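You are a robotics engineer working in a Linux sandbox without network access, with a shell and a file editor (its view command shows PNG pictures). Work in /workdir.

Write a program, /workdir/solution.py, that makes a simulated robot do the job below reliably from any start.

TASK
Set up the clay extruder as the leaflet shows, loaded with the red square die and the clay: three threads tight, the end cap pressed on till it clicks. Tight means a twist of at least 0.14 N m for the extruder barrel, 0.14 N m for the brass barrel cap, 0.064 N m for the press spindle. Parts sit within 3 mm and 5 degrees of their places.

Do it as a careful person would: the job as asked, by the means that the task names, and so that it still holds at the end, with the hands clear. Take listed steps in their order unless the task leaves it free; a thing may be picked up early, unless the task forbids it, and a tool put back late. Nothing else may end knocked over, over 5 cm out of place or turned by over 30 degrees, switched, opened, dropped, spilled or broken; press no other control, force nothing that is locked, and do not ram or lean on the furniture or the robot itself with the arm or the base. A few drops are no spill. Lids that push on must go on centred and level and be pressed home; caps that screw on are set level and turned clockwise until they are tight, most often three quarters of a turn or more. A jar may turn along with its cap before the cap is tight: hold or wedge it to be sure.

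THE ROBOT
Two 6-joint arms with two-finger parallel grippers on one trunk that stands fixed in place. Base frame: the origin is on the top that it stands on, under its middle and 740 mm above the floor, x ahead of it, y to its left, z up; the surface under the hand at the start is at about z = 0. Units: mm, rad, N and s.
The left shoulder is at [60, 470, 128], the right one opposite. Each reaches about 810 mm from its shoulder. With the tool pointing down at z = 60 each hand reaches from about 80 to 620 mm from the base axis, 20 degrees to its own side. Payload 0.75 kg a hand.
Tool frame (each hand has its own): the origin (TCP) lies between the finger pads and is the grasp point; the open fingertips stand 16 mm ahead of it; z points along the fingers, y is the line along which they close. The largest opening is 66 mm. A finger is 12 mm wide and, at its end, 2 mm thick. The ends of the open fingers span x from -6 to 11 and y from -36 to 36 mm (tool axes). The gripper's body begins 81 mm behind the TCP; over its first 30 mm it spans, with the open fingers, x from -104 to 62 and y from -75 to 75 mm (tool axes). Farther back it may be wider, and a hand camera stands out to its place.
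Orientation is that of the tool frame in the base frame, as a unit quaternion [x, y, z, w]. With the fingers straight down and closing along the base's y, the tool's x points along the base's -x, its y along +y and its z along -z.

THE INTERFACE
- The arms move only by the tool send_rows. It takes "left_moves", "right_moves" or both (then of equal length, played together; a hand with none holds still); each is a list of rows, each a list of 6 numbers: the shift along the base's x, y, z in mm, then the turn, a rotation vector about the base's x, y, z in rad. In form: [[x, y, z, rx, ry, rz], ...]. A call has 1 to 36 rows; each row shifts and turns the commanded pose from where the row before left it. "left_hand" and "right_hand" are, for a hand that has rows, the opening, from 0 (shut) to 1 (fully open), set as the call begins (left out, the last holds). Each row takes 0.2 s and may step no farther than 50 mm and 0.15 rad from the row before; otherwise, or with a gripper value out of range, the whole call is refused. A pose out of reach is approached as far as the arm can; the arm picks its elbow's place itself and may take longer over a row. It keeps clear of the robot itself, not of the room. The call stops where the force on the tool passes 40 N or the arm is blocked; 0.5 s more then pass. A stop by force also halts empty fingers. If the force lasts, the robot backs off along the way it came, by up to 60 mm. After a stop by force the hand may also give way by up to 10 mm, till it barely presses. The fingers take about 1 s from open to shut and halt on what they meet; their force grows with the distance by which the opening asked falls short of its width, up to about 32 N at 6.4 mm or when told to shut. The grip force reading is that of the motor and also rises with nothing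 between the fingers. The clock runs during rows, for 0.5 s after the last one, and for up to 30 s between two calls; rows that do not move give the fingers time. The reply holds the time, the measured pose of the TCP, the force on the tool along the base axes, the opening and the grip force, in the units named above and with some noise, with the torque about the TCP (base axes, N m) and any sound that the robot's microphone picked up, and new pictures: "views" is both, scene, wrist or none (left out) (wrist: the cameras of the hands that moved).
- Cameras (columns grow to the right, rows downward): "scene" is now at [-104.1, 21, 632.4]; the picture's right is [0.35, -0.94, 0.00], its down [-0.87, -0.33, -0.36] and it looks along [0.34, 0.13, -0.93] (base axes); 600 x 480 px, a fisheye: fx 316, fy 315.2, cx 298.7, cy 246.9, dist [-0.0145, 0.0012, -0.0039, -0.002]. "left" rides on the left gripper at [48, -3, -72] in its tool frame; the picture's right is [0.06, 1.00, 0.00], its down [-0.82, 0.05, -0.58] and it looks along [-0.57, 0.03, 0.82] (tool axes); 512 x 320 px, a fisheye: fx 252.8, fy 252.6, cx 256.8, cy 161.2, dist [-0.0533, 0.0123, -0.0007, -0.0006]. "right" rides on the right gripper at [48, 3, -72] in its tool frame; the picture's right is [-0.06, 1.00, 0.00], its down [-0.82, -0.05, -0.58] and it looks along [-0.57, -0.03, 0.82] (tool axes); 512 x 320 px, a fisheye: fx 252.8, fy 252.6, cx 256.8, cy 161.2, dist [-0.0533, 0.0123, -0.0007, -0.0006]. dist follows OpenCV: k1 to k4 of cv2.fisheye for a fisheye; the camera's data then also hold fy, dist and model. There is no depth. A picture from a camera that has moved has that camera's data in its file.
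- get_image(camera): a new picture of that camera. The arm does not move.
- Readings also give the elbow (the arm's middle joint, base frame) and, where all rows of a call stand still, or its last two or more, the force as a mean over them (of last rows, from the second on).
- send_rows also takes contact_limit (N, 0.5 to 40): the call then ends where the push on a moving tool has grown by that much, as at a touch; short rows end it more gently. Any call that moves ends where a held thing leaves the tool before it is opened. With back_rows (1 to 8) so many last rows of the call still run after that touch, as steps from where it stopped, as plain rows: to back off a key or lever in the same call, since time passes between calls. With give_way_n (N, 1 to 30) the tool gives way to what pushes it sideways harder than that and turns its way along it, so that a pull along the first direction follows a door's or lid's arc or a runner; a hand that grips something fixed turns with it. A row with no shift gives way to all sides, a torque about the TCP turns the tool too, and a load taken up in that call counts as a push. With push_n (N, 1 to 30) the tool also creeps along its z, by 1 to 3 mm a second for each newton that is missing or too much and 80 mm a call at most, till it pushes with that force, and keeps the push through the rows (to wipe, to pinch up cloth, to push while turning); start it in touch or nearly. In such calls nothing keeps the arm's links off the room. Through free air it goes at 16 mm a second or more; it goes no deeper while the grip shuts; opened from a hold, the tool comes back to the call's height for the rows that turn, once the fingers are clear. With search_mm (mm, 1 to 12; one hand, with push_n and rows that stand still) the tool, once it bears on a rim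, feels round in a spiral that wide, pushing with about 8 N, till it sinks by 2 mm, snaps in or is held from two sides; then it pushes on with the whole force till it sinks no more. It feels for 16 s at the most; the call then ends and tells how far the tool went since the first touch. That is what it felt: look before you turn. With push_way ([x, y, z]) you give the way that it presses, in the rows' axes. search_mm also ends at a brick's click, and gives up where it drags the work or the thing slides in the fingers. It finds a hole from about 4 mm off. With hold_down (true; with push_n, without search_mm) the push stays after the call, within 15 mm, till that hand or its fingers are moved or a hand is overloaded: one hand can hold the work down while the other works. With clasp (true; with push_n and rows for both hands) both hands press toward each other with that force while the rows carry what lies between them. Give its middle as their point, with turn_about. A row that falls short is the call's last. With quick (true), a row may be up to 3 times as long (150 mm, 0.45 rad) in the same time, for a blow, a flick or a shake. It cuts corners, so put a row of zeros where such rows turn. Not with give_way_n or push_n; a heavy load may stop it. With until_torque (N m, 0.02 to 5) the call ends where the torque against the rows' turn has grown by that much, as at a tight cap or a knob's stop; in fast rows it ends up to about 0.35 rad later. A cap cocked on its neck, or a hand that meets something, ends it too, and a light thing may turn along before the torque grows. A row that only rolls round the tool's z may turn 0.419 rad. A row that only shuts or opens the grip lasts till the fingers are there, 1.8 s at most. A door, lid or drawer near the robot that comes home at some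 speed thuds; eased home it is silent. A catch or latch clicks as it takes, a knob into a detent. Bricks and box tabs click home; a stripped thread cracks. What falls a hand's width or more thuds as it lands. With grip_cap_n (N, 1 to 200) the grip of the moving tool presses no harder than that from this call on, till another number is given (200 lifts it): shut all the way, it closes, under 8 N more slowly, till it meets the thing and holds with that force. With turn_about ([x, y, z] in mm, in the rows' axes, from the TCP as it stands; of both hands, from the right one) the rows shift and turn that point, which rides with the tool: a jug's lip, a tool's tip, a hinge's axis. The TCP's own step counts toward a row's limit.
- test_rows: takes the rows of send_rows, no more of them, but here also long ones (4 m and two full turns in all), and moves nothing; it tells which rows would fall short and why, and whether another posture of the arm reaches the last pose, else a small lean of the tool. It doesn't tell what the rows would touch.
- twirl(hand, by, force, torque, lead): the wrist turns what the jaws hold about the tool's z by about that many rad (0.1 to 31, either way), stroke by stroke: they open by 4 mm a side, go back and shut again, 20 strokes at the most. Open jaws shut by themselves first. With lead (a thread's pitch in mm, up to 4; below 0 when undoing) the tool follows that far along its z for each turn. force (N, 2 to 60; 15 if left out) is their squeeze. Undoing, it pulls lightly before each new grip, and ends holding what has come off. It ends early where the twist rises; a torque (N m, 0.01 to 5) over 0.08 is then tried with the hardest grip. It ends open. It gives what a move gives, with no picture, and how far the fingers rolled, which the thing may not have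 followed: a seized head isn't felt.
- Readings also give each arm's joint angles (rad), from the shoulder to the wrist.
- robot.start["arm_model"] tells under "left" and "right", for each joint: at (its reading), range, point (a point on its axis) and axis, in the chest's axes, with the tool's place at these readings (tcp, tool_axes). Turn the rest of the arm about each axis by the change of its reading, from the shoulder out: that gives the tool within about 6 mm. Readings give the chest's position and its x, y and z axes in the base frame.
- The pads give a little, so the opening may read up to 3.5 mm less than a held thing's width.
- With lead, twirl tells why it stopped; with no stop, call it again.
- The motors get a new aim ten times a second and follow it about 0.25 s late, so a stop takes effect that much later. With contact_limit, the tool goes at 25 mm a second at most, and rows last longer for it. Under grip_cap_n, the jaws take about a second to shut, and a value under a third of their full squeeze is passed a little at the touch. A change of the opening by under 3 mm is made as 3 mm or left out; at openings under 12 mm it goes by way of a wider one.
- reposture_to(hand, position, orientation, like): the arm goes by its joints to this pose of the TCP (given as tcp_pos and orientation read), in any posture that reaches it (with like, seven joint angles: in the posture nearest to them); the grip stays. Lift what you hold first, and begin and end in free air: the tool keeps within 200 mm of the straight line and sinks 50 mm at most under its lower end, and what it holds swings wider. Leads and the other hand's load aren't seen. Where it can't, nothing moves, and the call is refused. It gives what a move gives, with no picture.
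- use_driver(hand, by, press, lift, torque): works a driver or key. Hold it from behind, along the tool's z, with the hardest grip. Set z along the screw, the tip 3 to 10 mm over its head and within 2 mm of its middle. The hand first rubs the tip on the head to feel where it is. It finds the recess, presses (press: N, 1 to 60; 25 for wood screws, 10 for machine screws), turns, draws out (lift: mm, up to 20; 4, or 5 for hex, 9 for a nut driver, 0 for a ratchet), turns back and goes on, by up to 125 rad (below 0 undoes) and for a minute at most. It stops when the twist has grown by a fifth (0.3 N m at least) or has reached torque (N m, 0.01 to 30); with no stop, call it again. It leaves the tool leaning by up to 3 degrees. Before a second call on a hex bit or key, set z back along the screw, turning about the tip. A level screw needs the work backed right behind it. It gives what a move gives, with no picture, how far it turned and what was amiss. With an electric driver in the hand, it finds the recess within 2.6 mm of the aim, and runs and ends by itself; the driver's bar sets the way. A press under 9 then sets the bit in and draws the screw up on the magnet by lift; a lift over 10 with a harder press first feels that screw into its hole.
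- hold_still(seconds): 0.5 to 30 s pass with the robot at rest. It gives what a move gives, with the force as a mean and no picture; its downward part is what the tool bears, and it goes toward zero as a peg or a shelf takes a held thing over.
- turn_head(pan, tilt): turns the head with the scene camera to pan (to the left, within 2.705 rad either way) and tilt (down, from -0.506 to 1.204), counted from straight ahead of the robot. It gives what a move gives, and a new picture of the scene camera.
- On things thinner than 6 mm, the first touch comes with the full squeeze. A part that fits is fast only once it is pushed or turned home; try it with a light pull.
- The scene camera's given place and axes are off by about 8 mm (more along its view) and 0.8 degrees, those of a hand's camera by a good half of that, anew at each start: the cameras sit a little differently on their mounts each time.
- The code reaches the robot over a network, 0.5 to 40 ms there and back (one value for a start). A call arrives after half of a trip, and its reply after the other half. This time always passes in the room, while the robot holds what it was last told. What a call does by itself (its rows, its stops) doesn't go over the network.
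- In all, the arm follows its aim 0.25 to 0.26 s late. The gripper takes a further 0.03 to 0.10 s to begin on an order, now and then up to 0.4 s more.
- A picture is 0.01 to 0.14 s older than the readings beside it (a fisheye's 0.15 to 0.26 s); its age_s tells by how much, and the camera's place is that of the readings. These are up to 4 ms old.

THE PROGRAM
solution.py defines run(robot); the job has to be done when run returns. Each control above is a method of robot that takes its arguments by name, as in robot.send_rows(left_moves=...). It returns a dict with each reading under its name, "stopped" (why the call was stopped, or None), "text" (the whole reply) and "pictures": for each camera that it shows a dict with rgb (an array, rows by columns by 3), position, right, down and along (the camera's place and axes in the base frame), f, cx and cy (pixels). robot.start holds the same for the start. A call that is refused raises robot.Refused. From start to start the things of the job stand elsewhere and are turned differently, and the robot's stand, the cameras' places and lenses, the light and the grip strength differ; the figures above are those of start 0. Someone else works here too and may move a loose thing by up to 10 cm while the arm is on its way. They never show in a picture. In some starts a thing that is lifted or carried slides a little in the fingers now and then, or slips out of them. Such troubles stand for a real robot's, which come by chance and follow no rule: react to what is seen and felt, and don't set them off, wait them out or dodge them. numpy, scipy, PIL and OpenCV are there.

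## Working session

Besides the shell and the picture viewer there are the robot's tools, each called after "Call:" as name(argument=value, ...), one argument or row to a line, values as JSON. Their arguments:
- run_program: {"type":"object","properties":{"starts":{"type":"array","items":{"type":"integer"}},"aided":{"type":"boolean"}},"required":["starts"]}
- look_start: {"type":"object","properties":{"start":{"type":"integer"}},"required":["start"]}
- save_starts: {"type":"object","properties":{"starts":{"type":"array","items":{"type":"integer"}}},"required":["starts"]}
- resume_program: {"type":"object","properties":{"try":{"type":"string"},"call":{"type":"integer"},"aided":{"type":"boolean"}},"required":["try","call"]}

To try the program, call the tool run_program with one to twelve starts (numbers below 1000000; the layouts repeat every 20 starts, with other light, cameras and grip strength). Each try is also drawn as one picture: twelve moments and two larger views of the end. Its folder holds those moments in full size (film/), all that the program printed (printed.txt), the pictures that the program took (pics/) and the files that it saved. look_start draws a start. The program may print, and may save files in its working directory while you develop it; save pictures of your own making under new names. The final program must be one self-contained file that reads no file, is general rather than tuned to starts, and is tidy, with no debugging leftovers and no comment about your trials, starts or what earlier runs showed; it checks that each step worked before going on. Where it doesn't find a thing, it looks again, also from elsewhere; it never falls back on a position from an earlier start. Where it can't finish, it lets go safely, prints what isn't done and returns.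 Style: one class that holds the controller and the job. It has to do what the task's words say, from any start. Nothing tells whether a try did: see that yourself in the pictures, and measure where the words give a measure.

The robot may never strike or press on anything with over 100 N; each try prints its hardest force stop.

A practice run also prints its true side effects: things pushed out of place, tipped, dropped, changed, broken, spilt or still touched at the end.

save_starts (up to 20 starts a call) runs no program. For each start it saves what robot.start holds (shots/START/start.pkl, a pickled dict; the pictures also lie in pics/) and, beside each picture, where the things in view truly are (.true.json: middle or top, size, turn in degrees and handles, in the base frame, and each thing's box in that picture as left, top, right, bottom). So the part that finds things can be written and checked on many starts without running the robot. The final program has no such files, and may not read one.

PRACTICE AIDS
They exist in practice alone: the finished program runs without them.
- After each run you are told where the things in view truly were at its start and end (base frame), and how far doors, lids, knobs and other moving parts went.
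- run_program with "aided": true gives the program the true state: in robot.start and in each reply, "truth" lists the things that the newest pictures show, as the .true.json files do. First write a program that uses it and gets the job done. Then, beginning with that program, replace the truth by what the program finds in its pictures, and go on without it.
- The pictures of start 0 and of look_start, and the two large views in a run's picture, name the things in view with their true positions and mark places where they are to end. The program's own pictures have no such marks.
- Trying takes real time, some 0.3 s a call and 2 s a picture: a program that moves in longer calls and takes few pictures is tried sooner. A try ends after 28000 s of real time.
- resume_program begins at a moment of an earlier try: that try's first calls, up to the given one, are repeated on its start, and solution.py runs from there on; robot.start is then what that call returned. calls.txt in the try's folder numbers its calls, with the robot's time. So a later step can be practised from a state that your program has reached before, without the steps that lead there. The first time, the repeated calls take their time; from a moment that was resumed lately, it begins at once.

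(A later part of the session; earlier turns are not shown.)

```bash
cd /workdir; cat work/src/00_*.py work/src/10_*.py work/src/20_*.py
```

```text
"""Sets up the clay extruder as its leaflet shows.

The head camera finds the stand and the parts. Each hand then calibrates itself on the stand, picks a
part under its own camera, measures how the part lies in the fingers and fits it with a gentle push.
Units are mm, rad, N and s; a pose is a 4 x 4 matrix.
"""
from types import SimpleNamespace as Record

import cv2
import numpy as np
from numpy.linalg import norm
from scipy.spatial.transform import Rotation

TURN = 2 * np.pi
UP = np.array([0.0, 0.0, 1.0])


# ---------------------------------------------------------------- poses

def pose(place=(0, 0, 0), turn=np.eye(3)):
    place, turn = np.asarray(place, float), np.asarray(turn, float)
    result = np.zeros(np.broadcast_shapes(place.shape[:-1], turn.shape[:-2]) + (4, 4))
    result[..., :3, :3], result[..., :3, 3], result[..., 3, 3] = turn, place, 1
    return result


def about(axis, angle):
    """The rotation (or many of them) about axis 0, 1 or 2."""
    angle = np.asarray(angle, float)
    i, j = (axis + 1) % 3, (axis + 2) % 3
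    result = np.zeros(angle.shape + (3, 3))
    result[..., axis, axis] = 1
    result[..., i, i] = result[..., j, j] = np.cos(angle)
    result[..., j, i], result[..., i, j] = np.sin(angle), -np.sin(angle)
    return result


def standing(x=0.0, y=0.0, z=0.0, yaw=0.0):
    return pose((x, y, z), about(2, yaw))


def yaw_of(frame):
    return np.arctan2(frame[1, 0] - frame[0, 1], frame[0, 0] + frame[1, 1])


def inv(frame):
    return np.linalg.inv(frame)


def apply(frame, points):
    return np.asarray(points, float) @ frame[:3, :3].T + frame[:3, 3]


def twist(step):
    """The pose of a shift and a rotation vector."""
    return pose(step[:3], cv2.Rodrigues(np.array(step[3:6], float))[0])


def untwist(frame):
    return np.r_[frame[:3, 3], Rotation.from_matrix(frame[:3, :3]).as_rotvec()]


def wrap(angle, period=TURN):
    return (angle + period / 2) % period - period / 2


def lattice(*axes):
    return np.stack(np.meshgrid(*axes), -1).reshape(-1, len(axes))


def span(reach, step):
    count = int(reach / step)
    return np.arange(-count, count + 1) * float(step)


# ---------------------------------------------------------------- shapes

def tube(outer, low, high, inner=0.0):
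    return Record(kind='tube', outer=outer, inner=inner, low=low, high=high)


def prism(corners, low, high, sharp=True):
    return Record(kind='prism', corners=np.array(corners, float), low=low, high=high, sharp=sharp)


def box(x0, x1, y0, y1, low, high):
    return prism([(x0, y0), (x1, y0), (x1, y1), (x0, y1)], low, high)


def mark(corners, height):
    """A closed line on a level face, such as the edge of a hole."""
    return Record(kind='mark', corners=np.array(corners, float), low=height, high=height, sharp=False)


def ngon(count, radius, phase=0.0, middle=(0, 0)):
    angles = phase + np.arange(count) * TURN / count
    return np.c_[radius * np.cos(angles), radius * np.sin(angles)] + middle


def rounded(half_length, half_width, radius):
    """The corners of an oblong whose own corners are rounded."""
    arc = ngon(8, radius)[:3] + (half_length - radius, half_width - radius)
    half = np.vstack([arc, arc[::-1] * (-1, 1)])
    return np.vstack([half, -half])


def lifted(solids, height, yaw=0.0):
    result = [Record(**{**vars(s), 'low': s.low + height, 'high': s.high + height}) for s in solids]
    for solid in result:
        if solid.kind != 'tube':
            solid.corners = solid.corners @ about(2, yaw)[:2, :2].T
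    return result


def outline(solids, eye, step):
    """Points along the edges and contours that the eye may see, with their directions."""
    points, ways = [], []

    def shares(length):
        count = max(2, int(length / step))
        return (np.arange(count) + 0.5) / count

    def line(start, end):
        way = np.subtract(end, start)
        if norm(way) > 0.5:
            share = shares(norm(way))
            points.append(start + share[:, None] * way)
            ways.append(np.tile(way / norm(way), (len(share), 1)))

    for solid in solids:
        heights = {solid.low, solid.high}
        if solid.kind == 'tube':
            for radius in {solid.inner, solid.outer} - {0}:
                angles = shares(TURN * radius) * TURN
                for z in heights:
                    points.append(np.c_[radius * np.cos(angles), radius * np.sin(angles), np.full(len(angles), z)])
                    ways.append(np.c_[-np.sin(angles), np.cos(angles), 0 * angles])
            half = np.arccos(solid.outer / max(norm(eye[:2]), solid.outer))
            for angle in np.arctan2(eye[1], eye[0]) + np.array([-half, half]):
                foot = solid.outer * np.array([np.cos(angle), np.sin(angle)])
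                line(np.r_[foot, solid.low], np.r_[foot, solid.high])
        else:
            for start, end in zip(solid.corners, np.roll(solid.corners, -1, 0)):
                if solid.sharp:
                    line(np.r_[start, solid.low], np.r_[start, solid.high])
                for z in heights:
                    line(np.r_[start, z], np.r_[end, z])
    return np.vstack(points), np.vstack(ways)


def sides(corners):
    """Outward normals and offsets of a polygon's sides."""
    along = np.roll(corners, -1, 0) - corners
    normals = np.c_[along[:, 1], -along[:, 0]] / norm(along, axis=1)[:, None]
    return normals, (corners * normals).sum(1)


def hidden(solids, points, eye):
    """Tells for each point whether a solid lies between it and the eye."""
    ray = eye - points
    length = norm(ray, axis=1)
    ray = ray / length[:, None] + 1e-9
    result = np.zeros(len(points), bool)
    for solid in solids:
        if solid.kind == 'mark':
            continue
        ends = (np.array([[solid.low + 0.02], [solid.high - 0.02]]) - points[:, 2]) / ray[:, 2]
        first, last = np.maximum(ends.min(0), 0), np.minimum(ends.max(0), length)
        if solid.kind == 'tube':
            flat = (ray[:, :2] ** 2).sum(1)
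            nearest = -(points[:, :2] * ray[:, :2]).sum(1) / flat
            inside = 0
            for radius, sign in ((solid.outer - 0.05, 1), (solid.inner + 0.05, -1)):
                half = np.sqrt(np.maximum(nearest ** 2 + (radius ** 2 - (points[:, :2] ** 2).sum(1)) / flat, 0))
                inside += sign * np.maximum(np.minimum(last, nearest + half) - np.maximum(first, nearest - half), 0)
        else:
            normals, offsets = sides(solid.corners)
            rate = ray[:, :2] @ normals.T + 1e-12
            cross = (offsets - 0.05 - points[:, :2] @ normals.T) / rate
            inside = (np.minimum(last, np.where(rate > 0, cross, np.inf).min(1))
                      - np.maximum(first, np.where(rate < 0, cross, -np.inf).max(1)))
        result |= inside > 0.3
    return result


def distance(solids, points):
    """How far each point lies outside the solids; tubes count as full."""
    result = np.full(points.shape[:-1], np.inf)
    for solid in solids:
        if solid.kind == 'mark':
            continue
        if solid.kind == 'tube':
            level = np.hypot(points[..., 0], points[..., 1]) - solid.outer
        else:
            normals, offsets = sides(solid.corners)
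            level = (points[..., :2] @ normals.T - offsets).max(-1)
        upright = np.maximum(solid.low - points[..., 2], points[..., 2] - solid.high)
        outside = np.hypot(np.maximum(level, 0), np.maximum(upright, 0))
        result = np.minimum(result, outside + np.minimum(np.maximum(level, upright), 0))
    return result


# ---------------------------------------------------------------- the things

def kind(solids, patch, colour, spread, folds=0):
    """A thing as it stands on the table.

    patch is the solid that shows its colour: brightness, red and blue as logarithms against the table.
    folds is its rotational symmetry (0: round).
    """
    return Record(solids=solids, patch=patch, colour=np.array(colour), spread=np.array(spread), folds=folds,
                  height=max(solid.high for solid in solids))


STAND = ([box(-110.2, 59.2, -61.6, 61.6, 0, 8), box(-25.4, 23.8, 27.5, 37.7, 8, 50),
          box(-25.4, 23.8, -37.7, -27.5, 8, 50), tube(41, 50, 60, 12.8), tube(22.8, 60, 68, 18.7)]
         + [prism(ngon(6, 6, TURN / 12, middle), 8, 11.8) for middle in lattice((-96.1, 46.2), (-49.2, 49.2))])
TRAY = [prism(rounded(65, 25, 5), 0, 18, sharp=False), mark(rounded(62.5, 22.5, 3), 18)]
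DIE = tube(17.75, 0, 18)
WHEEL = [prism(ngon(16, np.tile([25.7, 28.8], 8)), 0, 14), mark(ngon(6, 6.2, TURN / 4), 14)]
SPINDLE = [tube(5.2, 0, 51), tube(10.7, 51, 65.2), prism(ngon(6, 5.6), 65.2, 78.6), tube(3.5, 78.6, 89)]
BLOCK = box(-30, 30, -30, 30, 0, 32)
SPINDLE_IN_BLOCK = 6.0
LEAFLET_LEAN = np.arctan2(145, 265)
LEAFLET_FACE = pose((-86, 0, 0), about(1, LEAFLET_LEAN - TURN / 4))
LEAFLET_SHEET = box(0, 302, -210, 210, -1, 0)

KINDS = {
    'stand': kind(STAND, STAND[0], (-0.36, -0.44, -0.02), (0.3, 0.16, 0.12), folds=1),
    'tray': kind(TRAY, TRAY[0], (0.4, -0.05, 0.11), (0.16, 0.07, 0.08), folds=2),
    'block': kind([BLOCK], BLOCK, (0.1, 0.13, -0.19), (0.25, 0.06, 0.08), folds=4),
    'cap': kind([tube(28.8, 0, 14.7), tube(15.7, 14.7, 36, 5.3)], tube(28, 0, 15),
                (-0.35, 0.17, -0.62), (0.3, 0.09, 0.17)),
    'wheel': kind(WHEEL, tube(27, 0, 14), (-0.72, -0.05, 0.14), (0.22, 0.07, 0.09), folds=2),
    'barrel': kind([tube(27.7, 0, 9.7, 18.2), tube(23.15, 9.7, 88, 18.2)], tube(17.5, 88, 88),
                   (-0.72, -0.04, 0.11), (0.3, 0.07, 0.09)),
    'clay': kind([tube(17.5, 0, 49)], tube(17.5, 0, 49), (-0.15, 0.37, -0.09), (0.25, 0.08, 0.07)),
    'die': kind([DIE, mark(ngon(4, 9), 18)], DIE, (-0.17, 0.6, 0.04), (0.27, 0.13, 0.07), folds=4),
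    'round die': kind([DIE], DIE, (-0.15, -0.28, 0.45), (0.27, 0.11, 0.14)),
    'triangle die': kind([DIE], DIE, (0.0, 0.1, -0.58), (0.25, 0.07, 0.16)),
    'piston': kind([tube(18.1, 0, 12), tube(6.5, 12, 32)], tube(18.1, 0, 12), (0.36, -0.05, 0.11), (0.2, 0.07, 0.08)),
    'end cap': kind([tube(9.8, 0, 14.3)], tube(9.8, 0, 14), (-0.11, 0.51, -0.17), (0.25, 0.11, 0.07)),
    'spindle': kind(SPINDLE, SPINDLE[1], (-0.2, -0.04, 0.1), (0.35, 0.06, 0.07), folds=6),
}



def step_of(tips, width, force, seat, depth, turns=0, behind=0.0, twist_needed=None):
    """How a part is gripped and fitted.

    tips: height of the fingertips above its foot; turns: the number of ways round to grip it (0: any);
    behind: how far behind its middle it is gripped; seat: height of its foot when fitted;
    depth: how far it travels from first touch to its seat.
    """
    return Record(tips=tips, width=width, force=force, seat=seat, depth=depth, turns=turns, behind=behind,
                  twist_needed=twist_needed)


STEPS = {
    'tray': step_of(6, 50, 20, 8, 0, turns=2, behind=44),
    'die': step_of(9, 35.5, 15, 60, 8),
    'barrel': step_of(60, 46.3, 20, 60, 8, twist_needed=0.14),
    'clay': step_of(36, 35, 5, 113, 35),
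    'piston': step_of(20.5, 13, 15, 128, 20),
    'cap': step_of(19, 31.4, 20, 140, 8, twist_needed=0.14),
    'spindle': step_of(51.5, 21.4, 20, 160, 16, twist_needed=0.064),
    'wheel': step_of(2, 52.5, 20, 225, 24, turns=8),
    'end cap': step_of(3, 19.6, 30, 239, 10),
}
TILTS = (0.0, 0.13, 0.26, 0.39, 0.52)
TRAY_SEAT, TRAY_SLIDE = -32.6, 82.0
TABLE_AREA = (-130, 620, -580, 580)
EXACT = (0.15, 0.15, 0.15, 0.001, 0.001, 0.001)
```

```bash
cd /workdir; cat work/src/30_*.py work/src/40_*.py
```

```text
# ---------------------------------------------------------------- pictures

def make_view(picture):
    """A picture as brightness, red and blue in logarithms, with its lens and a mask of what is of no use."""
    logs = np.log(cv2.GaussianBlur(picture['rgb'].astype(np.float32), (0, 0), 0.7) + 20)
    height, width = logs.shape[:2]
    rows, columns = np.mgrid[:height, :width]
    mask = np.hypot(columns - width / 2, rows - height / 2) > picture['f']
    mask[:3] = mask[-3:] = mask[:, :3] = mask[:, -3:] = True
    left, _, right = np.linalg.svd(np.c_[picture['right'], picture['down'], picture['along']])
    return Record(tones=np.dstack([logs.mean(2), logs[..., 0] - logs[..., 1], logs[..., 2] - logs[..., 1]]),
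                  focal=np.array([picture['f'], picture['fy']]), middle=np.array([picture['cx'], picture['cy']]),
                  bend=picture['dist'], mask=mask.astype(np.uint8), given=pose(picture['position'], left @ right),
                  flows={})


def project(view, points):
    """Pixels of points that are given in the fisheye's own axes."""
    radius = np.hypot(points[..., 0], points[..., 1]) + 1e-9
    angle = np.minimum(np.arctan2(radius, points[..., 2]), 1.5)
    scale = angle * np.polyval(np.r_[view.bend[::-1], 1], angle ** 2) / radius
    return view.middle + view.focal * points[..., :2] * scale[..., None]


def read_at(image, pixels, outside=0):
    """The image's values at a table (rows by columns by 2) of pixels."""
    return cv2.remap(image, pixels.astype(np.float32), None, cv2.INTER_LINEAR, borderValue=outside)


def silhouette(view, frame, solids):
    """The pixels that the solids cover; frame is their pose in the camera's axes."""
    image = np.zeros_like(view.mask)
    for solid in solids:
        points = apply(frame, outline([solid], inv(frame)[:3, 3], 4)[0])
        if (points[:, 2] > 0).sum() > 2:
            pixels = project(view, points[points[:, 2] > 0])
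            cv2.fillConvexPoly(image, cv2.convexHull(pixels.round().astype(np.int32)), 1)
    return image


def grown(image, pixels):
    return cv2.dilate(image, cv2.getStructuringElement(cv2.MORPH_ELLIPSE, (2 * pixels + 1,) * 2))


def likeness(view, thing):
    """How well each pixel has the thing's colour, from 0 to 1."""
    apart = (((view.tones - view.table - thing.colour) / thing.spread) ** 2).sum(2)
    return ((view.mask == 0) / (1 + (apart / 4.5) ** 3)).astype(np.float32)


def colour_score(view, frame, thing):
    """The share of the thing's colour inside its patch, less that around the thing."""
    like, free = likeness(view, thing), view.mask == 0
    patch = silhouette(view, frame, [thing.patch]) > 0
    whole = silhouette(view, frame, thing.solids)
    around = (grown(whole, 5) > grown(whole, 1)) & free
    if (patch & free).sum() < max(10, 0.3 * patch.sum()) or not around.any():
        return 0.0
    return like[patch & free].mean() - like[around].mean()


def edges_of(view, frame, solids, step, blockers=()):
    """The visible edge points of solids: their places, pixels, normals in the picture and weights.

    Solids that are given as a pair of arrays are ready points and directions.
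    Blockers are pairs of solids and their pose in the camera's axes.
    """
    if isinstance(solids, tuple):
        points, ways = solids
        keep = np.ones(len(points), bool)
    else:
        points, ways = outline(solids, inv(frame)[:3, 3], step)
        keep = ~hidden(solids, points, inv(frame)[:3, 3])
    for others, where in blockers:
        keep &= ~hidden(others, apply(inv(where) @ frame, points), inv(where)[:3, 3])
    pixels = project(view, apply(frame, points))
    along = (project(view, apply(frame, points + 0.1 * ways)) - pixels) * 10 * step
    length = norm(along, axis=1) + 1e-9
    keep &= read_at(view.mask, pixels[None], 1)[0] == 0
    normals = np.c_[-along[:, 1], along[:, 0]] / length[:, None]
    return points[keep], pixels[keep], normals[keep], np.minimum(length[keep] / 4, 1)


def flow(view, blur):
    """The blurred field of edge directions, as doubled angles."""
    if blur not in view.flows:
        dx, dy = (cv2.Sobel(view.tones, cv2.CV_32F, *order) / 8 for order in ((1, 0), (0, 1)))
        xx, xy, yy = (dx * dx).sum(2), (dx * dy).sum(2), (dy * dy).sum(2)
        strength = np.sqrt(xx + yy) + 1e-6
        gain = (view.mask == 0) / strength / (strength + 0.04)
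        view.flows[blur] = cv2.GaussianBlur(np.dstack([(xx - yy) * gain, 2 * xy * gain]), (0, 0), blur)
    return view.flows[blur]


def shift_scores(view, frame, solids, shifts, blur, blockers=()):
    """How well the solids' edges lie on the picture's, for each shift along their own axes."""
    points, _, normals, weights = edges_of(view, frame, solids, 4, blockers)
    if len(points) < 5:
        return np.zeros(len(shifts))
    doubled = np.c_[normals[:, 0] ** 2 - normals[:, 1] ** 2, 2 * normals.prod(1)] * weights[:, None] / weights.sum()
    return np.concatenate([
        np.einsum('spk,pk->s', read_at(flow(view, blur), project(view, apply(frame, points + some[:, None]))), doubled)
        for some in np.array_split(shifts, 1 + len(shifts) // 500)])


def best_shift(view, frame, solids, cov, blur, blockers):
    """The shift, among those that the covariance allows, which lays the edges best on the picture's."""
    eye = inv(frame)[:3, 3]
    step = 1.2 * blur * max(norm(eye), 60) / view.focal[0]
    axes = np.linalg.svd(eye[None])[2]
    reaches = 3 * np.sqrt(np.diag(axes @ cov @ axes.T))
    shifts = lattice(span(reaches[0], 2.5 * step), span(reaches[1], step), span(reaches[2], step)) @ axes
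    unlikely = np.einsum('si,ij,sj->s', shifts, np.linalg.inv(cov + step ** 2 / 4 * np.eye(3)), shifts)
    shifts, unlikely = shifts[unlikely < 10], unlikely[unlikely < 10]
    return shifts[(shift_scores(view, frame, solids, shifts, blur, blockers) * (1 - 0.015 * unlikely)).argmax()], step


def nearest_edges(view, pixels, normals, reach):
    """For each pixel the offset along its normal to the likeliest edge, and that edge's strength."""
    offsets = np.arange(-reach - 1.5, reach + 1.6, 0.5)
    line = pixels[:, None] + offsets[:, None] * normals[:, None]
    aside = 1.5 * np.c_[normals[:, 1], -normals[:, 0]][:, None]
    profile = sum(cv2.remap(view.tones, (line + side * aside).astype(np.float32), None, cv2.INTER_CUBIC,
                            borderMode=cv2.BORDER_REPLICATE) for side in (-1, 0, 1)) / 3
    slope = norm(profile[:, 4:] - profile[:, :-4], axis=2) / 2
    before, here, after, offsets = slope[:, :-2], slope[:, 1:-1], slope[:, 2:], offsets[3:-3]
    merit = ((here >= before) & (here > after) & (read_at(view.mask, line[:, 3:-3], 1) == 0)) * np.minimum(here, 0.08)
    merit = merit * np.exp(-0.5 * (offsets / (0.6 * reach)) ** 2)
    best = np.arange(len(pixels)), merit.argmax(1)
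    fraction = 0.25 * (before - after)[best] / np.minimum((before - 2 * here + after)[best], -1e-9)
    found = merit[best] > 0
    return np.where(found, offsets[best[1]] + fraction, 0), np.where(found, here[best], 0)


def slopes(place, state):
    """The twist of the pose place(state) per unit of each number of the state."""
    back = inv(place(state))
    steps = np.array([back @ place(state + step) - np.eye(4) for step in 1e-5 * np.eye(len(state))]) / 1e-5
    return np.vstack([steps[:, :3, 3].T, steps[:, 2, 1], steps[:, 0, 2], steps[:, 1, 0]])


def fit(view, solids, place, mean, cov, reaches, blockers=()):
    """Fits the solids' edges to the picture. place(state) is their pose in the camera's axes.

    The state has a Gaussian prior. After a coarse search the edges are sought within each of the reaches
    (pixels) in turn. Gives the new state, its covariance, the share of edges found, how much was seen and
    how odd the state is by the prior.
    """
    prior, moves = np.linalg.inv(cov), slopes(place, mean)[:3]
    spread = moves @ cov @ moves.T
    shift, coarseness = best_shift(view, place(mean), solids, spread, reaches[0] / 3, blockers)
    state = mean + cov @ moves.T @ np.linalg.solve(spread + coarseness ** 2 / 12 * np.eye(3), shift)
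    for reach in reaches:
        frame = place(state)
        points, pixels, normals, weights = edges_of(view, frame, solids, 2, blockers)
        if weights.sum() < 4:
            return Record(state=mean, cov=cov, found=0.0, seen=0.0, odd=0.0)
        offsets, strength = nearest_edges(view, pixels, normals, reach)
        rates = np.stack([((project(view, apply(frame @ twist(step), points)) - pixels) * normals).sum(1) / 1e-5
                          for step in 1e-5 * np.eye(6)], 1) @ slopes(place, state)
        trust = weights * np.clip((strength - 0.012) / 0.04, 0, 1) * min(2, 120 / weights.sum())
        step = np.zeros(len(state))
        for _ in range(4):
            pull = rates.T * trust / (1 + ((rates @ step - offsets) / (0.25 * reach)) ** 2) ** 1.5
            step = np.linalg.solve(pull @ rates + prior, pull @ offsets - prior @ (state - mean))
        state += step
    good = (abs(rates @ step - offsets) < 1) & (strength > 0.02)
    return Record(state=state, cov=np.linalg.inv(pull @ rates + prior), found=weights @ good / weights.sum(),
                  seen=weights.sum(), odd=np.sqrt((state - mean) @ prior @ (state - mean)))


def colour_peaks(view, camera, thing, area, count):
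    """Standing poses within the area (x0, x1, y0, y1) where the thing's footprint best covers its colour."""
    cell, patch = 2.5, thing.patch
    xs, ys = np.arange(area[0], area[1], cell), np.arange(area[2], area[3], cell)
    ground = np.dstack([*np.meshgrid(xs, ys), np.full((len(ys), len(xs)), 0.3 * patch.low + 0.7 * patch.high)])
    chart = read_at(likeness(view, thing), project(view, apply(inv(camera), ground)))
    size = patch.outer if patch.kind == 'tube' else norm(patch.corners, axis=1).max()
    cells = np.dstack(np.meshgrid(span(size + 12, cell), span(size + 12, cell), [(patch.low + patch.high) / 2]))
    yaws = [0.0] if patch.kind == 'tube' else span(min(np.pi / thing.folds, TURN / 4), TURN / 36)
    scores = []
    for yaw in yaws:
        gap = distance([patch], cells @ about(2, yaw))
        inside, around = gap <= 0, (gap > 4) & (gap < 11)
        scores.append(cv2.filter2D(chart, -1, inside / inside.sum() - 0.5 * around / around.sum()))
    best, which = np.max(scores, 0), np.argmax(scores, 0)
    peaks = []
    while len(peaks) < count and best.max() > 0.12:
        row, column = np.unravel_index(best.argmax(), best.shape)
        peaks.append(standing(xs[column], ys[row], 0, yaws[which[row, column]]))
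        cv2.circle(best, (int(column), int(row)), int(max(size, 20) / cell), 0, -1)
    return peaks


# ---------------------------------------------------------------- the arms

UPPER_ARM, FOREARM, HAND = 306.0, 300.0, 200.0
LINK_TO_TOOL = about(1, TURN / 4)
DOWN = about(1, np.pi)
JOINT_RANGE = np.array([[-2.9, 0.2, -2.7, -1.3, 0.35, -2.9], [2.9, 2.2, -0.36, 1.3, 2.1, 2.9]])
FULL_OPENING = 66.0
PINCH = np.array([2.5, 0.0, 10.0])
STILL = [0.0] * 6
LOCAL_ERROR = np.array([0.7, 0.7, 0.7, 0.005, 0.005, 0.005])

# Straight edges of a finger in tool axes, y from its inner face: start, end and number of points.
FINGER_EDGES = [((7.77, 0.40, 17.21), (0.89, 0.12, 16.38), 6), ((-1.40, 0.29, 13.87), (-25.03, 6.99, -53.56), 30),
                ((9.56, 1.18, 15.81), (16.96, 18.34, -22.02), 24), ((8.59, 4.27, -28.0), (11.18, 5.85, -42.09), 10),
                ((12.45, 6.10, -44.36), (20.41, 7.02, -52.84), 8)]
FINGER_OUTLINE = np.array([(9.25, 0.46, 17.39), (-0.59, 0.06, 16.2), (-27.74, 7.76, -61.31), (-27.74, 60, -61.31),
                           (33, 60, -45), (30, 20, -45), (19.53, 24.3, -35.16)])

# Balls (x, y, z, radius) that fill a finger and the rest of the hand.
FINGER_BALLS = np.array([(0.5, 1.3, 15.5, 1.3), (4.5, 1.3, 15.5, 1.3), (8.3, 1.3, 15.8, 1.3), (0, 3, 8, 3),
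                         (8, 3, 8, 3), (-2, 5.5, -3, 5), (8, 5.5, -3, 5), (-5, 10, -18, 8), (8, 10, -18, 8),
                         (-9, 15, -37, 11), (9, 15, -37, 11), (-14, 20, -60, 15), (12, 20, -60, 15)])
HAND_BALLS = np.array([(x, y, -103, 24) for x in (-12, 12) for y in (-55, -28, 0, 28, 55)]
                      + [(52, 0, -80, 18), (-50, 0, -115, 32), (-80, 0, -120, 34), (0, 0, -150, 45), (0, 0, -200, 45)])


def forward(shoulder, joints):
    """The tool's pose and the elbow's place for one posture or many."""
    turn = about(2, joints[..., 0]) @ about(1, -joints[..., 1])
    elbow = shoulder + UPPER_ARM * turn[..., 0]
    turn = turn @ about(1, -joints[..., 2])
    wrist = elbow + FOREARM * turn[..., 0]
    turn = turn @ about(0, joints[..., 3]) @ about(1, joints[..., 4]) @ about(0, joints[..., 5])
    return pose(wrist + HAND * turn[..., 0], turn @ LINK_TO_TOOL), elbow


def inverse(shoulder, tools):
    """The postures for tool poses; out of reach, the arm is given as stretched."""
    wrist = tools[..., :3, 3] - HAND * tools[..., :3, 2] - shoulder
    bend = np.arccos(np.clip(((wrist ** 2).sum(-1) - UPPER_ARM ** 2 - FOREARM ** 2) / (2 * UPPER_ARM * FOREARM), -1, 1))
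    swing = np.arctan2(wrist[..., 1], wrist[..., 0])
    rise = (np.arctan2(wrist[..., 2], norm(wrist[..., :2], axis=-1))
            + np.arctan2(FOREARM * np.sin(bend), UPPER_ARM + FOREARM * np.cos(bend)))
    rest = about(1, rise - bend) @ about(2, -swing) @ tools[..., :3, :3] @ LINK_TO_TOOL.T
    return np.stack([swing, rise, -bend, np.arctan2(rest[..., 1, 0], -rest[..., 2, 0]),
                     np.arccos(np.clip(rest[..., 0, 0], -1, 1)), np.arctan2(rest[..., 0, 1], rest[..., 0, 2])], -1)


def within_range(joints, margin=0.0):
    return ((joints > JOINT_RANGE[0] + margin) & (joints < JOINT_RANGE[1] - margin)).all(-1)


def awkwardness(joints):
    """What a posture costs: a stretched elbow and a twisted wrist are avoided."""
    cost = (4 * np.maximum(joints[..., 2] + 0.75, 0) + 0.5 * joints[..., 3] ** 2 + 0.12 * joints[..., 5] ** 2
            + np.maximum(abs(joints[..., 5]) - 2.3, 0))
    return np.where(within_range(joints, 0.04), cost, np.inf)


def friction(joints):
    """By how much the command has to lead each joint before it moves."""
    reach = UPPER_ARM * np.cos(joints[1]) + FOREARM * np.cos(joints[1] + joints[2])
    return np.array([1.8, 0.02 * reach, 4.0, 2.2, 2.2, 2.0]) / 1000


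def pointing(azimuth, tilt):
    """The tool's turn with the camera behind it as seen along the azimuth and the fingers tilted ahead."""
    return about(2, azimuth) @ about(1, -np.asarray(tilt)) @ DOWN


def grasp_of(step, azimuth, tilt):
    """The tool's pose in a part's axes, for one azimuth or many."""
    height = step.tips + 7.4 * np.cos(tilt) + 6.8 * np.sin(tilt)
    return pose(turn=about(2, azimuth)) @ pose((-step.behind, 0, height), pointing(0, tilt)) @ pose(-PINCH)


def raised(frames, height):
    return pose(height * UP) @ frames


def both_fingers(points, opening):
    one = np.array(points, float)
    one[:, 1] += opening / 2
    other = one.copy()
    other[:, 1] *= -1
    return np.vstack([one, other])


def finger_edges(opening):
    points = np.vstack([np.linspace(*edge) for edge in FINGER_EDGES])
    ways = np.vstack([np.tile(np.subtract(end, start), (count, 1)) for start, end, count in FINGER_EDGES])
    return both_fingers(points, opening), both_fingers(ways / norm(ways, axis=1)[:, None], 0)


def finger_mask(view, mount, opening):
    image = np.zeros_like(view.mask)
    rim = np.vstack(np.linspace(FINGER_OUTLINE, np.roll(FINGER_OUTLINE, -1, 0), 8, axis=1))
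    for finger in np.split(both_fingers(rim, opening), 2):
        cv2.fillPoly(image, [project(view, apply(inv(mount), finger)).round().astype(np.int32)], 1)
    return grown(image, 3)


def nominal_mount(side):
    """The hand camera's pose in tool axes as drawn; side is 1 on the left and -1 on the right."""
    along = np.array([-0.573, 0.035 * side, 0.819])
    right = np.array([0.06 * side, 0.998, 0.0])
    right -= along * (right @ along)
    turn = np.c_[right, np.cross(along, right), along]
    return pose((48, -3 * side, -71), turn / norm(turn, axis=0))
```

```bash
cd /workdir; cat work/src/50_*.py work/src/60_*.py
```

```text
# ---------------------------------------------------------------- the controller and the job

class ExtruderJob:
    """Controller and job. A step that goes wrong raises RuntimeError and is tried afresh."""

    def __init__(self, robot):
        self.robot = robot
        self.reply = robot.start
        self.arms = [self.new_arm('left', 1), self.new_arm('right', -1)]
        self.head = Record(state=np.zeros(6), cov=np.diag([5, 5, 9, 0.01, 0.01, 0.01]) ** 2, table=None)
        self.stand = None
        self.leaflet = None
        self.places = {}
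        self.fitted = {}

    def new_arm(self, name, side):
        """An arm's state holds its joints' offsets, its shoulder's shift and a small local error of the tool."""
        shoulder = np.add(self.reply['chest position'], self.reply['arm_model'][name]['point'][1])
        doubt = np.r_[0.025, 0.02, 0.02, 0.05, 0.05, 0.05, 12, 12, 1, LOCAL_ERROR]
        arm = Record(name=name, side=side, shoulder=shoulder, mount=nominal_mount(side), table=None,
                     state=np.zeros(15), cov=np.diag(doubt ** 2), way=np.zeros(6),
                     held=None, grip=None)
        arm.seen_from = self.posture(arm)
        return arm

    # -------- where the arm is

    def posture(self, arm):
        turn = Rotation.from_quat(self.reply[arm.name + '_orientation']).as_matrix()
        return inverse(arm.shoulder, pose(self.reply[arm.name + '_tcp_pos'], turn))

    def opening(self, arm):
        return self.reply[arm.name + '_opening']

    def tool(self, arm, joints=None, state=None):
        """The tool's true pose for postures as they are read."""
        joints = self.posture(arm) if joints is None else joints
        state = arm.state if state is None else state
        return forward(arm.shoulder + state[6:9], joints + state[:6])[0] @ twist(state[9:])

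    def postures(self, arm, tools):
        """The postures, as they are read, for true poses of the tool."""
        return inverse(arm.shoulder + arm.state[6:9], tools @ inv(twist(arm.state[9:]))) - arm.state[:6]

    def balls(self, arm, joints, opening, load=None):
        """Middles (postures by balls by 3) and radii of balls that fill the arm and the balls of its load."""
        joints = np.atleast_2d(joints)
        tools, elbows = forward(arm.shoulder + arm.state[6:9], joints + arm.state[:6])
        hand = np.vstack([both_fingers(FINGER_BALLS, opening), HAND_BALLS] + ([] if load is None else [load]))
        wrists = tools[:, :3, 3] - HAND * tools[:, :3, 2]
        links = np.hstack([np.linspace(arm.shoulder, elbows, 8, axis=1)[:, 2:], np.linspace(elbows, wrists, 8, axis=1)])
        middles = hand[:, :3] @ tools[:, :3, :3].swapaxes(1, 2) + tools[:, None, :3, 3]
        return np.hstack([middles, links]), np.r_[hand[:, 3], np.full(links.shape[1], 38)]

    # -------- what is in the way

    def stack(self, fitted=None):
        """The solids of the stand and of the parts on its axis."""
        fitted = self.fitted if fitted is None else fitted
        return STAND + [solid for name, seat in fitted.items() if name != 'tray'
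                        for solid in lifted(KINDS[name].solids, seat[2, 3], yaw_of(seat))]

    def things(self, skip=(), fitted=None):
        """Solids and pose of the extruder and of all that stands on the table."""
        fitted = self.fitted if fitted is None else fitted
        found = [(KINDS[name].solids, where) for name, where in self.places.items() if name not in skip]
        if self.stand is not None and 'stand' not in skip:
            found.append((self.stack(fitted), self.stand))
            if 'tray' in fitted:
                found.append((TRAY, self.stand @ fitted['tray']))
        return found

    def obstacles(self, arm, skip=(), fitted=None):
        other = self.arms[arm is self.arms[0]]
        found = self.things(skip, fitted) + [([tube(105, -20, 400)], pose(self.tool(other)[:3, 3]))]
        found += [([tube(100, 0, 120)], standing(*each.shoulder[:2])) for each in self.arms if each is other]
        found += [([tube(52, 0, 100)], pose()), ([tube(35, 0, 560)], pose((0, 0, 90), about(1, -0.32)))]
        if self.leaflet is not None:
            found += [([LEAFLET_SHEET], self.leaflet @ LEAFLET_FACE), ([box(0, 96, -210, 210, 0, 150)], self.leaflet)]
        return found

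    def clearance(self, arm, joints, opening, obstacles, load=None):
        """For each posture the least gap between the arm and the obstacles."""
        middles, radii = self.balls(arm, joints, opening, load)
        gaps = [distance(solids, apply(inv(where), middles)) - radii for solids, where in obstacles]
        return np.min(gaps, axis=(0, 2))

    def load(self, arm):
        """Balls in tool axes that outline the held part."""
        if arm.held is None:
            return None
        points = outline(KINDS[arm.held].solids, UP, 16)[0]
        return np.c_[apply(arm.grip, points), np.zeros(len(points))]

    # -------- moving

    def send(self, arm, rows, **options):
        rows = [[float(value) for value in row] for row in rows]
        self.reply = self.robot.send_rows(**{arm.name + '_moves': rows}, **options)
        return self.reply['stopped']

    def follow(self, arm, path, ease=1, **options):
        """Moves through the postures. The command leads each joint by its friction."""
        last = self.posture(arm)
        aim = last + arm.way * friction(last)
        before, rows = forward(arm.shoulder, aim)[0], []
        for joints in path:
            moving = abs(joints - last) > 0.0007
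            arm.way, last = np.where(moving, np.sign(joints - last), arm.way), np.where(moving, joints, last)
            aim = last + arm.way * friction(last)
            after = forward(arm.shoulder, aim)[0]
            step = untwist(pose(after[:3, 3] - before[:3, 3], after[:3, :3] @ before[:3, :3].T))
            count = ease + int(max(norm(step[:3]) / 48, norm(step[3:]) / 0.145))
            rows += [step / count] * count
            before = after
        rows.append(STILL)
        for first in range(0, len(rows), 36):
            stopped = self.send(arm, rows[first:first + 36], **options)
            if stopped:
                arm.way = np.zeros(6)
                return stopped
        return None

    def glide(self, arm, path, ease=1):
        """Follows a path that is meant to be free."""
        stopped = self.follow(arm, path, ease)
        if stopped:
            raise RuntimeError(f'the {arm.name} arm was stopped: {stopped}')

    def line(self, arm, goal, pace):
        """The postures of a straight way to the goal in steps of so many mm."""
        start = self.tool(arm)
        way = untwist(inv(start) @ goal)
        count = 1 + int(max(norm(way[:3]) / pace, norm(way[3:]) / 0.1))
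        path = self.postures(arm, np.array([start @ twist(way * (i + 1) / count) for i in range(count)]))
        if not within_range(path, -0.1).all():
            raise RuntimeError(f'the {arm.name} arm cannot reach along its way')
        return path

    def rise(self, arm, height, pace=12):
        """Lifts the hand straight up, as far of the height as it reaches."""
        tools = pose(np.outer(np.linspace(0, height, 1 + int(np.ceil(height / pace)))[1:], UP)) @ self.tool(arm)
        path = self.postures(arm, tools)
        self.glide(arm, path[np.cumprod(within_range(path, -0.08)) > 0])

    def settle(self, arm, goal, point=PINCH, tolerance=0.6):
        """Brings a point of the tool over its place at the goal. The last millimetres are left to the wrist."""
        for _ in range(9):
            joints = self.posture(arm)
            now = self.tool(arm, joints) @ pose(point)
            miss, lean = apply(goal, point) - now[:3, 3], untwist(goal @ inv(now))[3:]
            if norm(miss[:2]) > 2.2 or abs(miss[2]) > 2 or norm(lean) > 0.02:
                step = self.postures(arm, goal) - joints
                step[abs(step) < 0.002] = 0
            elif norm(miss[:2]) > tolerance:
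                rates = now[:2, :3] @ slopes(lambda some: self.tool(arm, some) @ pose(point), joints)[:3, 3:5]
                step = np.r_[0, 0, 0, np.linalg.solve(rates, miss[:2]), 0]
            else:
                break
            self.glide(arm, [joints + step], ease=3)

    def leg(self, arm, start, end, pace):
        """Postures from start to end, by the joints, about so many mm apart."""
        rough = self.tool(arm, np.linspace(start, end, 6))
        length = norm(np.diff(rough[:, :3, 3], axis=0), axis=1).sum()
        turn = abs(end - start)[[0, 3, 5]].sum()
        return np.linspace(start, end, 2 + int(max(length, 200 * turn) / pace))[1:]

    def travel(self, arm, goal):
        """Goes to a posture by the shortest way that keeps well clear of everything."""
        start, load, opening = self.posture(arm), self.load(arm), self.opening(arm)
        obstacles = self.obstacles(arm) + [([box(-2000, 2000, -2000, 2000, -100, 0)], pose())]
        ends = self.tool(arm, np.array([start, goal]))
        end_gaps = self.clearance(arm, [start, goal], opening, obstacles, load)

        def shortfall(first, last):
            path = self.leg(arm, first, last, 20)
            apart = norm(self.tool(arm, path)[:, None, :3, 3] - ends[:, :3, 3], axis=2)
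            wanted = np.minimum(30, (end_gaps - 3 + 0.25 * apart).min(1))
            return max(0, (wanted - self.clearance(arm, path, opening, obstacles, load)).max())

        def detours(joints, tool):
            inward = np.r_[arm.shoulder[:2] - tool[:2, 3], 0]
            moves = lattice((0, 35, 80, 130, 190, 250), (0, 70, 140, 220))[1:] @ [UP, inward / norm(inward)]
            vias = self.postures(arm, pose(moves) @ tool)
            return [(joints, 0)] + [(via, shortfall(joints, via)) for via in vias[within_range(vias)]]

        def length(way):
            return norm(np.diff(self.tool(arm, np.array(way))[:, :3, 3], axis=0), axis=1).sum()

        best, least = [start, goal], shortfall(start, goal)
        if least > 0:
            outward, homeward = detours(start, ends[0]), detours(goal, ends[1])
            options = [([start, first, last, goal], max(a, b)) for first, a in outward for last, b in homeward]
            for way, short in sorted(options, key=lambda option: length(option[0])):
                if short < least:
                    short = max(short, shortfall(way[1], way[2]))
                    if short < least:
                        best, least = way, short
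        if least > 15:
            raise RuntimeError(f'the {arm.name} arm has no free way')
        self.glide(arm, np.vstack([self.leg(arm, a, b, 28) for a, b in zip(best, best[1:])]))

    def park(self, arm):
        goal = self.postures(arm, pose((300, 400 * arm.side, 240), pointing(-0.3 * arm.side, 0)))
        if abs(goal - self.posture(arm)).max() > 0.15:
            self.travel(arm, goal)

    def set_fingers(self, arm, opening, **options):
        options[arm.name + '_hand'] = float(np.clip(opening / FULL_OPENING, 0, 1))
        self.send(arm, [STILL], **options)

    # -------- seeing

    def hand_view(self, arm):
        """A picture by the hand's camera, with the fingers masked."""
        view = self.bare_view(arm)
        joints = self.posture(arm)
        keep = np.r_[np.ones(9), np.full(6, np.exp(-norm(joints - arm.seen_from) / 0.6))]
        arm.state, arm.seen_from = keep * arm.state, joints
        arm.cov = np.outer(keep, keep) * arm.cov + np.diag((1.01 - keep ** 2) * np.r_[np.zeros(9), LOCAL_ERROR] ** 2)
        view.eye, view.camera = arm, lambda state: self.tool(arm, joints, state) @ arm.mount
        view.mask |= finger_mask(view, arm.mount, self.opening(arm))
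        return self.with_table(view)

    def bare_view(self, arm):
        self.send(arm, [STILL], views='wrist')
        return make_view(self.reply['pictures'][arm.name])

    def head_view(self, pan=0.0):
        """A picture by the head's camera, with the robot's own body masked."""
        self.reply = self.robot.turn_head(pan=pan, tilt=1.2)
        view = make_view(self.robot.get_image(camera='scene')['pictures']['scene'])
        view.eye, view.camera = self.head, lambda state: view.given @ twist(state)
        back = inv(view.camera(self.head.state))
        for arm in self.arms:
            middles, radii = self.balls(arm, self.posture(arm), self.opening(arm))
            middles = apply(back, middles[0])
            sizes = view.focal[0] * (radii + 8) / norm(middles, axis=1)
            for pixel, size in zip(project(view, middles), sizes):
                cv2.circle(view.mask, (int(pixel[0]), int(pixel[1])), int(size), 1, -1)
            view.mask |= silhouette(view, back @ standing(*arm.shoulder[:2]), [tube(100, 0, 60)])
        view.mask |= silhouette(view, back, [tube(45, 0, 80)])
        return self.with_table(view)

    def with_table(self, view):
        """Adds the table's colour, which is taken from a camera's first picture."""
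        if view.eye.table is None:
            ground = lattice(np.arange(100, 460, 8), np.arange(-440, 440, 8), [0])
            pixels = project(view, apply(inv(view.camera(view.eye.state)), ground))[None]
            view.eye.table = np.median(read_at(view.tones, pixels)[read_at(view.mask, pixels, 1) == 0], 0)
        view.table = view.eye.table
        return view

    def register(self, view, solids, where, doubt, reaches, others=()):
        """Fits solids at about a pose, and the camera's own state with them. The doubt is that of the pose."""
        size, back = len(view.eye.state), inv(view.camera(view.eye.state))

        def place(state):
            return inv(view.camera(state[:size])) @ where @ twist(state[size:])

        cov = np.diag(np.r_[np.zeros(size), doubt] ** 2)
        cov[:size, :size] = view.eye.cov
        near = [(some, back @ at) for some, at in others if norm((at - where)[:3, 3]) < 220]
        result = fit(view, solids, place, np.r_[view.eye.state, np.zeros(6)], cov, reaches, near)
        result.pose, result.frame = where @ twist(result.state[size:]), place(result.state)
        return result

    @staticmethod
    def learn(view, result):
        """Keeps what a good fit tells about the camera."""
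        size = len(view.eye.state)
        view.eye.state, view.eye.cov = result.state[:size], result.cov[:size, :size]

    def fit_mount(self, arm):
        """Finds how the hand's camera sits, from the fingers' edges at three openings."""
        state, cov = np.zeros(6), np.diag([3, 3, 5, 0.005, 0.005, 0.005]) ** 2
        for opening in (40, 20, FULL_OPENING):
            self.set_fingers(arm, opening)
            view = self.bare_view(arm)
            result = fit(view, finger_edges(self.opening(arm)), lambda some: inv(nominal_mount(arm.side) @ twist(some)),
                         state, cov, (7, 4, 3, 2))
            if result.found > 0.6:
                state, cov = result.state, result.cov
        arm.mount = nominal_mount(arm.side) @ twist(state)

    def sight_stand(self, view, reaches=(5, 3, 2, 2)):
        """Corrects the camera's state by the extruder as it stands. Tells whether that was seen."""
        others = self.things(skip=('stand',)) + ([(TRAY, self.stand @ self.fitted['tray'])] if self.fitted else [])
        result = self.register(view, self.stack(), self.stand, EXACT, reaches, others)
        if result.found > 0.45:
            self.learn(view, result)
        return result.found > 0.45

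    def viewpoints(self, arm, target, distances):
        """Postures well clear of everything from which the hand's camera looks at a point, best first."""
        toward = np.arctan2(*(target - arm.shoulder)[1::-1])
        options = lattice(toward + span(1.6, 0.4), (0, 0.25, 0.5), distances)
        cameras = pose(target, pointing(options[:, 0], options[:, 1]) @ arm.mount[:3, :3] @ about(0, 0.2))
        joints = self.postures(arm, cameras @ pose(np.outer(-options[:, 2], UP)) @ inv(arm.mount))
        cost = awkwardness(joints) + options[:, 2] / 100
        cost[self.clearance(arm, joints, FULL_OPENING, self.obstacles(arm)) < 45] = np.inf
        return joints[np.argsort(cost)[:np.isfinite(cost).sum()]]

    def calibrate(self, arm):
        """Learns the arm's errors from the stand, seen from postures that differ as much as can be."""
        used, seen = [], 0
        while seen < 4:
            options = self.viewpoints(arm, apply(self.stand, (-15, 0, 35)), (190, 240, 290))
            if len(used) == 8 or not len(options):
                raise RuntimeError(f'the {arm.name} hand does not see the stand')
            novelty = np.min([norm(options - old, axis=1) for old in used], 0) if used else np.zeros(len(options))
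            used.append(options[np.argmax(novelty - np.linspace(0, 0.5, len(options)))])
            self.travel(arm, used[-1])
            seen += self.sight_stand(self.hand_view(arm), (9, 7, 5, 3, 2, 2))

    def rate(self, view, name, where, doubt):
        """Fits a thing that stands at about a pose, and scores its edges and its colour."""
        thing = KINDS[name]
        turn = 0.1 if thing.folds else 1e-4
        result = self.register(view, thing.solids, where, (doubt, doubt, 0.2, 0.002, 0.002, turn), (4, 3, 2, 2),
                               self.things(skip=(name,)))
        result.colour = colour_score(view, result.frame, thing)
        result.score = result.found + 0.6 * result.colour if result.colour > 0.2 else 0.0
        return result

    def seek(self, view, name, area=TABLE_AREA):
        """The best fit of a kind of thing within an area, or None."""
        peaks = colour_peaks(view, view.camera(view.eye.state), KINDS[name], area, 4)
        best = max((self.rate(view, name, peak, 4) for peak in peaks), key=lambda result: result.score, default=None)
        return best if best and best.score > 0.75 else None

    def find_leaflet(self, view):
        """Finds the leaflet as the largest white patch and masks it, for it shows pictures of the parts."""
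        camera = view.camera(self.head.state)
        if self.leaflet is None:
            white = (view.tones[..., 0] > view.table[0] + 0.25) & (view.mask == 0)
            _, labels, stats, _ = cv2.connectedComponentsWithStats(white.astype(np.uint8))
            paper = np.zeros_like(view.mask)
            cv2.fillConvexPoly(paper, cv2.convexHull(cv2.findNonZero(
                (labels == 1 + stats[1:, cv2.CC_STAT_AREA].argmax()).astype(np.uint8))), 1)
            sheet = apply(LEAFLET_FACE, lattice(np.linspace(-60, 360, 29), np.linspace(-270, 270, 37), [0]))
            inside = distance([LEAFLET_SHEET], apply(inv(LEAFLET_FACE), sheet)) < 0.1
            best = np.array([600.0, 0.0, 0.0])
            for steps in ((32, 60, 0.12), (8, 12, 0.03), (2, 3, 0.01)):
                options = best + lattice(*(span(5 * step, step) for step in steps))
                points = np.array([apply(inv(camera) @ standing(x, y, 0, yaw), sheet) for x, y, yaw in options])
                best = options[(read_at(paper, project(view, points)) @ (2.0 * inside - 1)).argmax()]
            self.leaflet = standing(best[0], best[1], 0, best[2])
        view.mask |= grown(silhouette(view, inv(camera) @ self.leaflet @ LEAFLET_FACE, [LEAFLET_SHEET]), 3)

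    def survey(self):
        """Finds the stand and all that stands on the table with the head's camera."""
        for arm in self.arms:
            self.park(arm)
        wanted = [name for name in KINDS if name not in ('stand', 'spindle', *self.fitted)]
        before, self.places = self.places, {}
        for pan in (0.0, 0.6, -0.6):
            view = self.head_view(pan)
            self.find_leaflet(view)
            if self.stand is None:
                result = self.seek(view, 'stand')
                if result is None:
                    continue
                self.stand = standing(*result.pose[:2, 3], 0, yaw_of(result.pose))
            self.sight_stand(view, (3, 2, 2))
            for solids, where in self.things():
                view.mask |= silhouette(view, inv(view.camera(self.head.state)) @ where, solids)
            for name in wanted:
                result = None if name in self.places else self.seek(view, name)
                if result:
                    self.places[name] = standing(*result.pose[:2, 3], 0, yaw_of(result.pose))
                    view.mask |= silhouette(view, result.frame, KINDS[name].solids)
            if len(self.places) == len(wanted):
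                break
        if 'block' in self.places and 'spindle' not in self.fitted:
            self.places['spindle'] = self.places['block'] @ standing(z=SPINDLE_IN_BLOCK)
```

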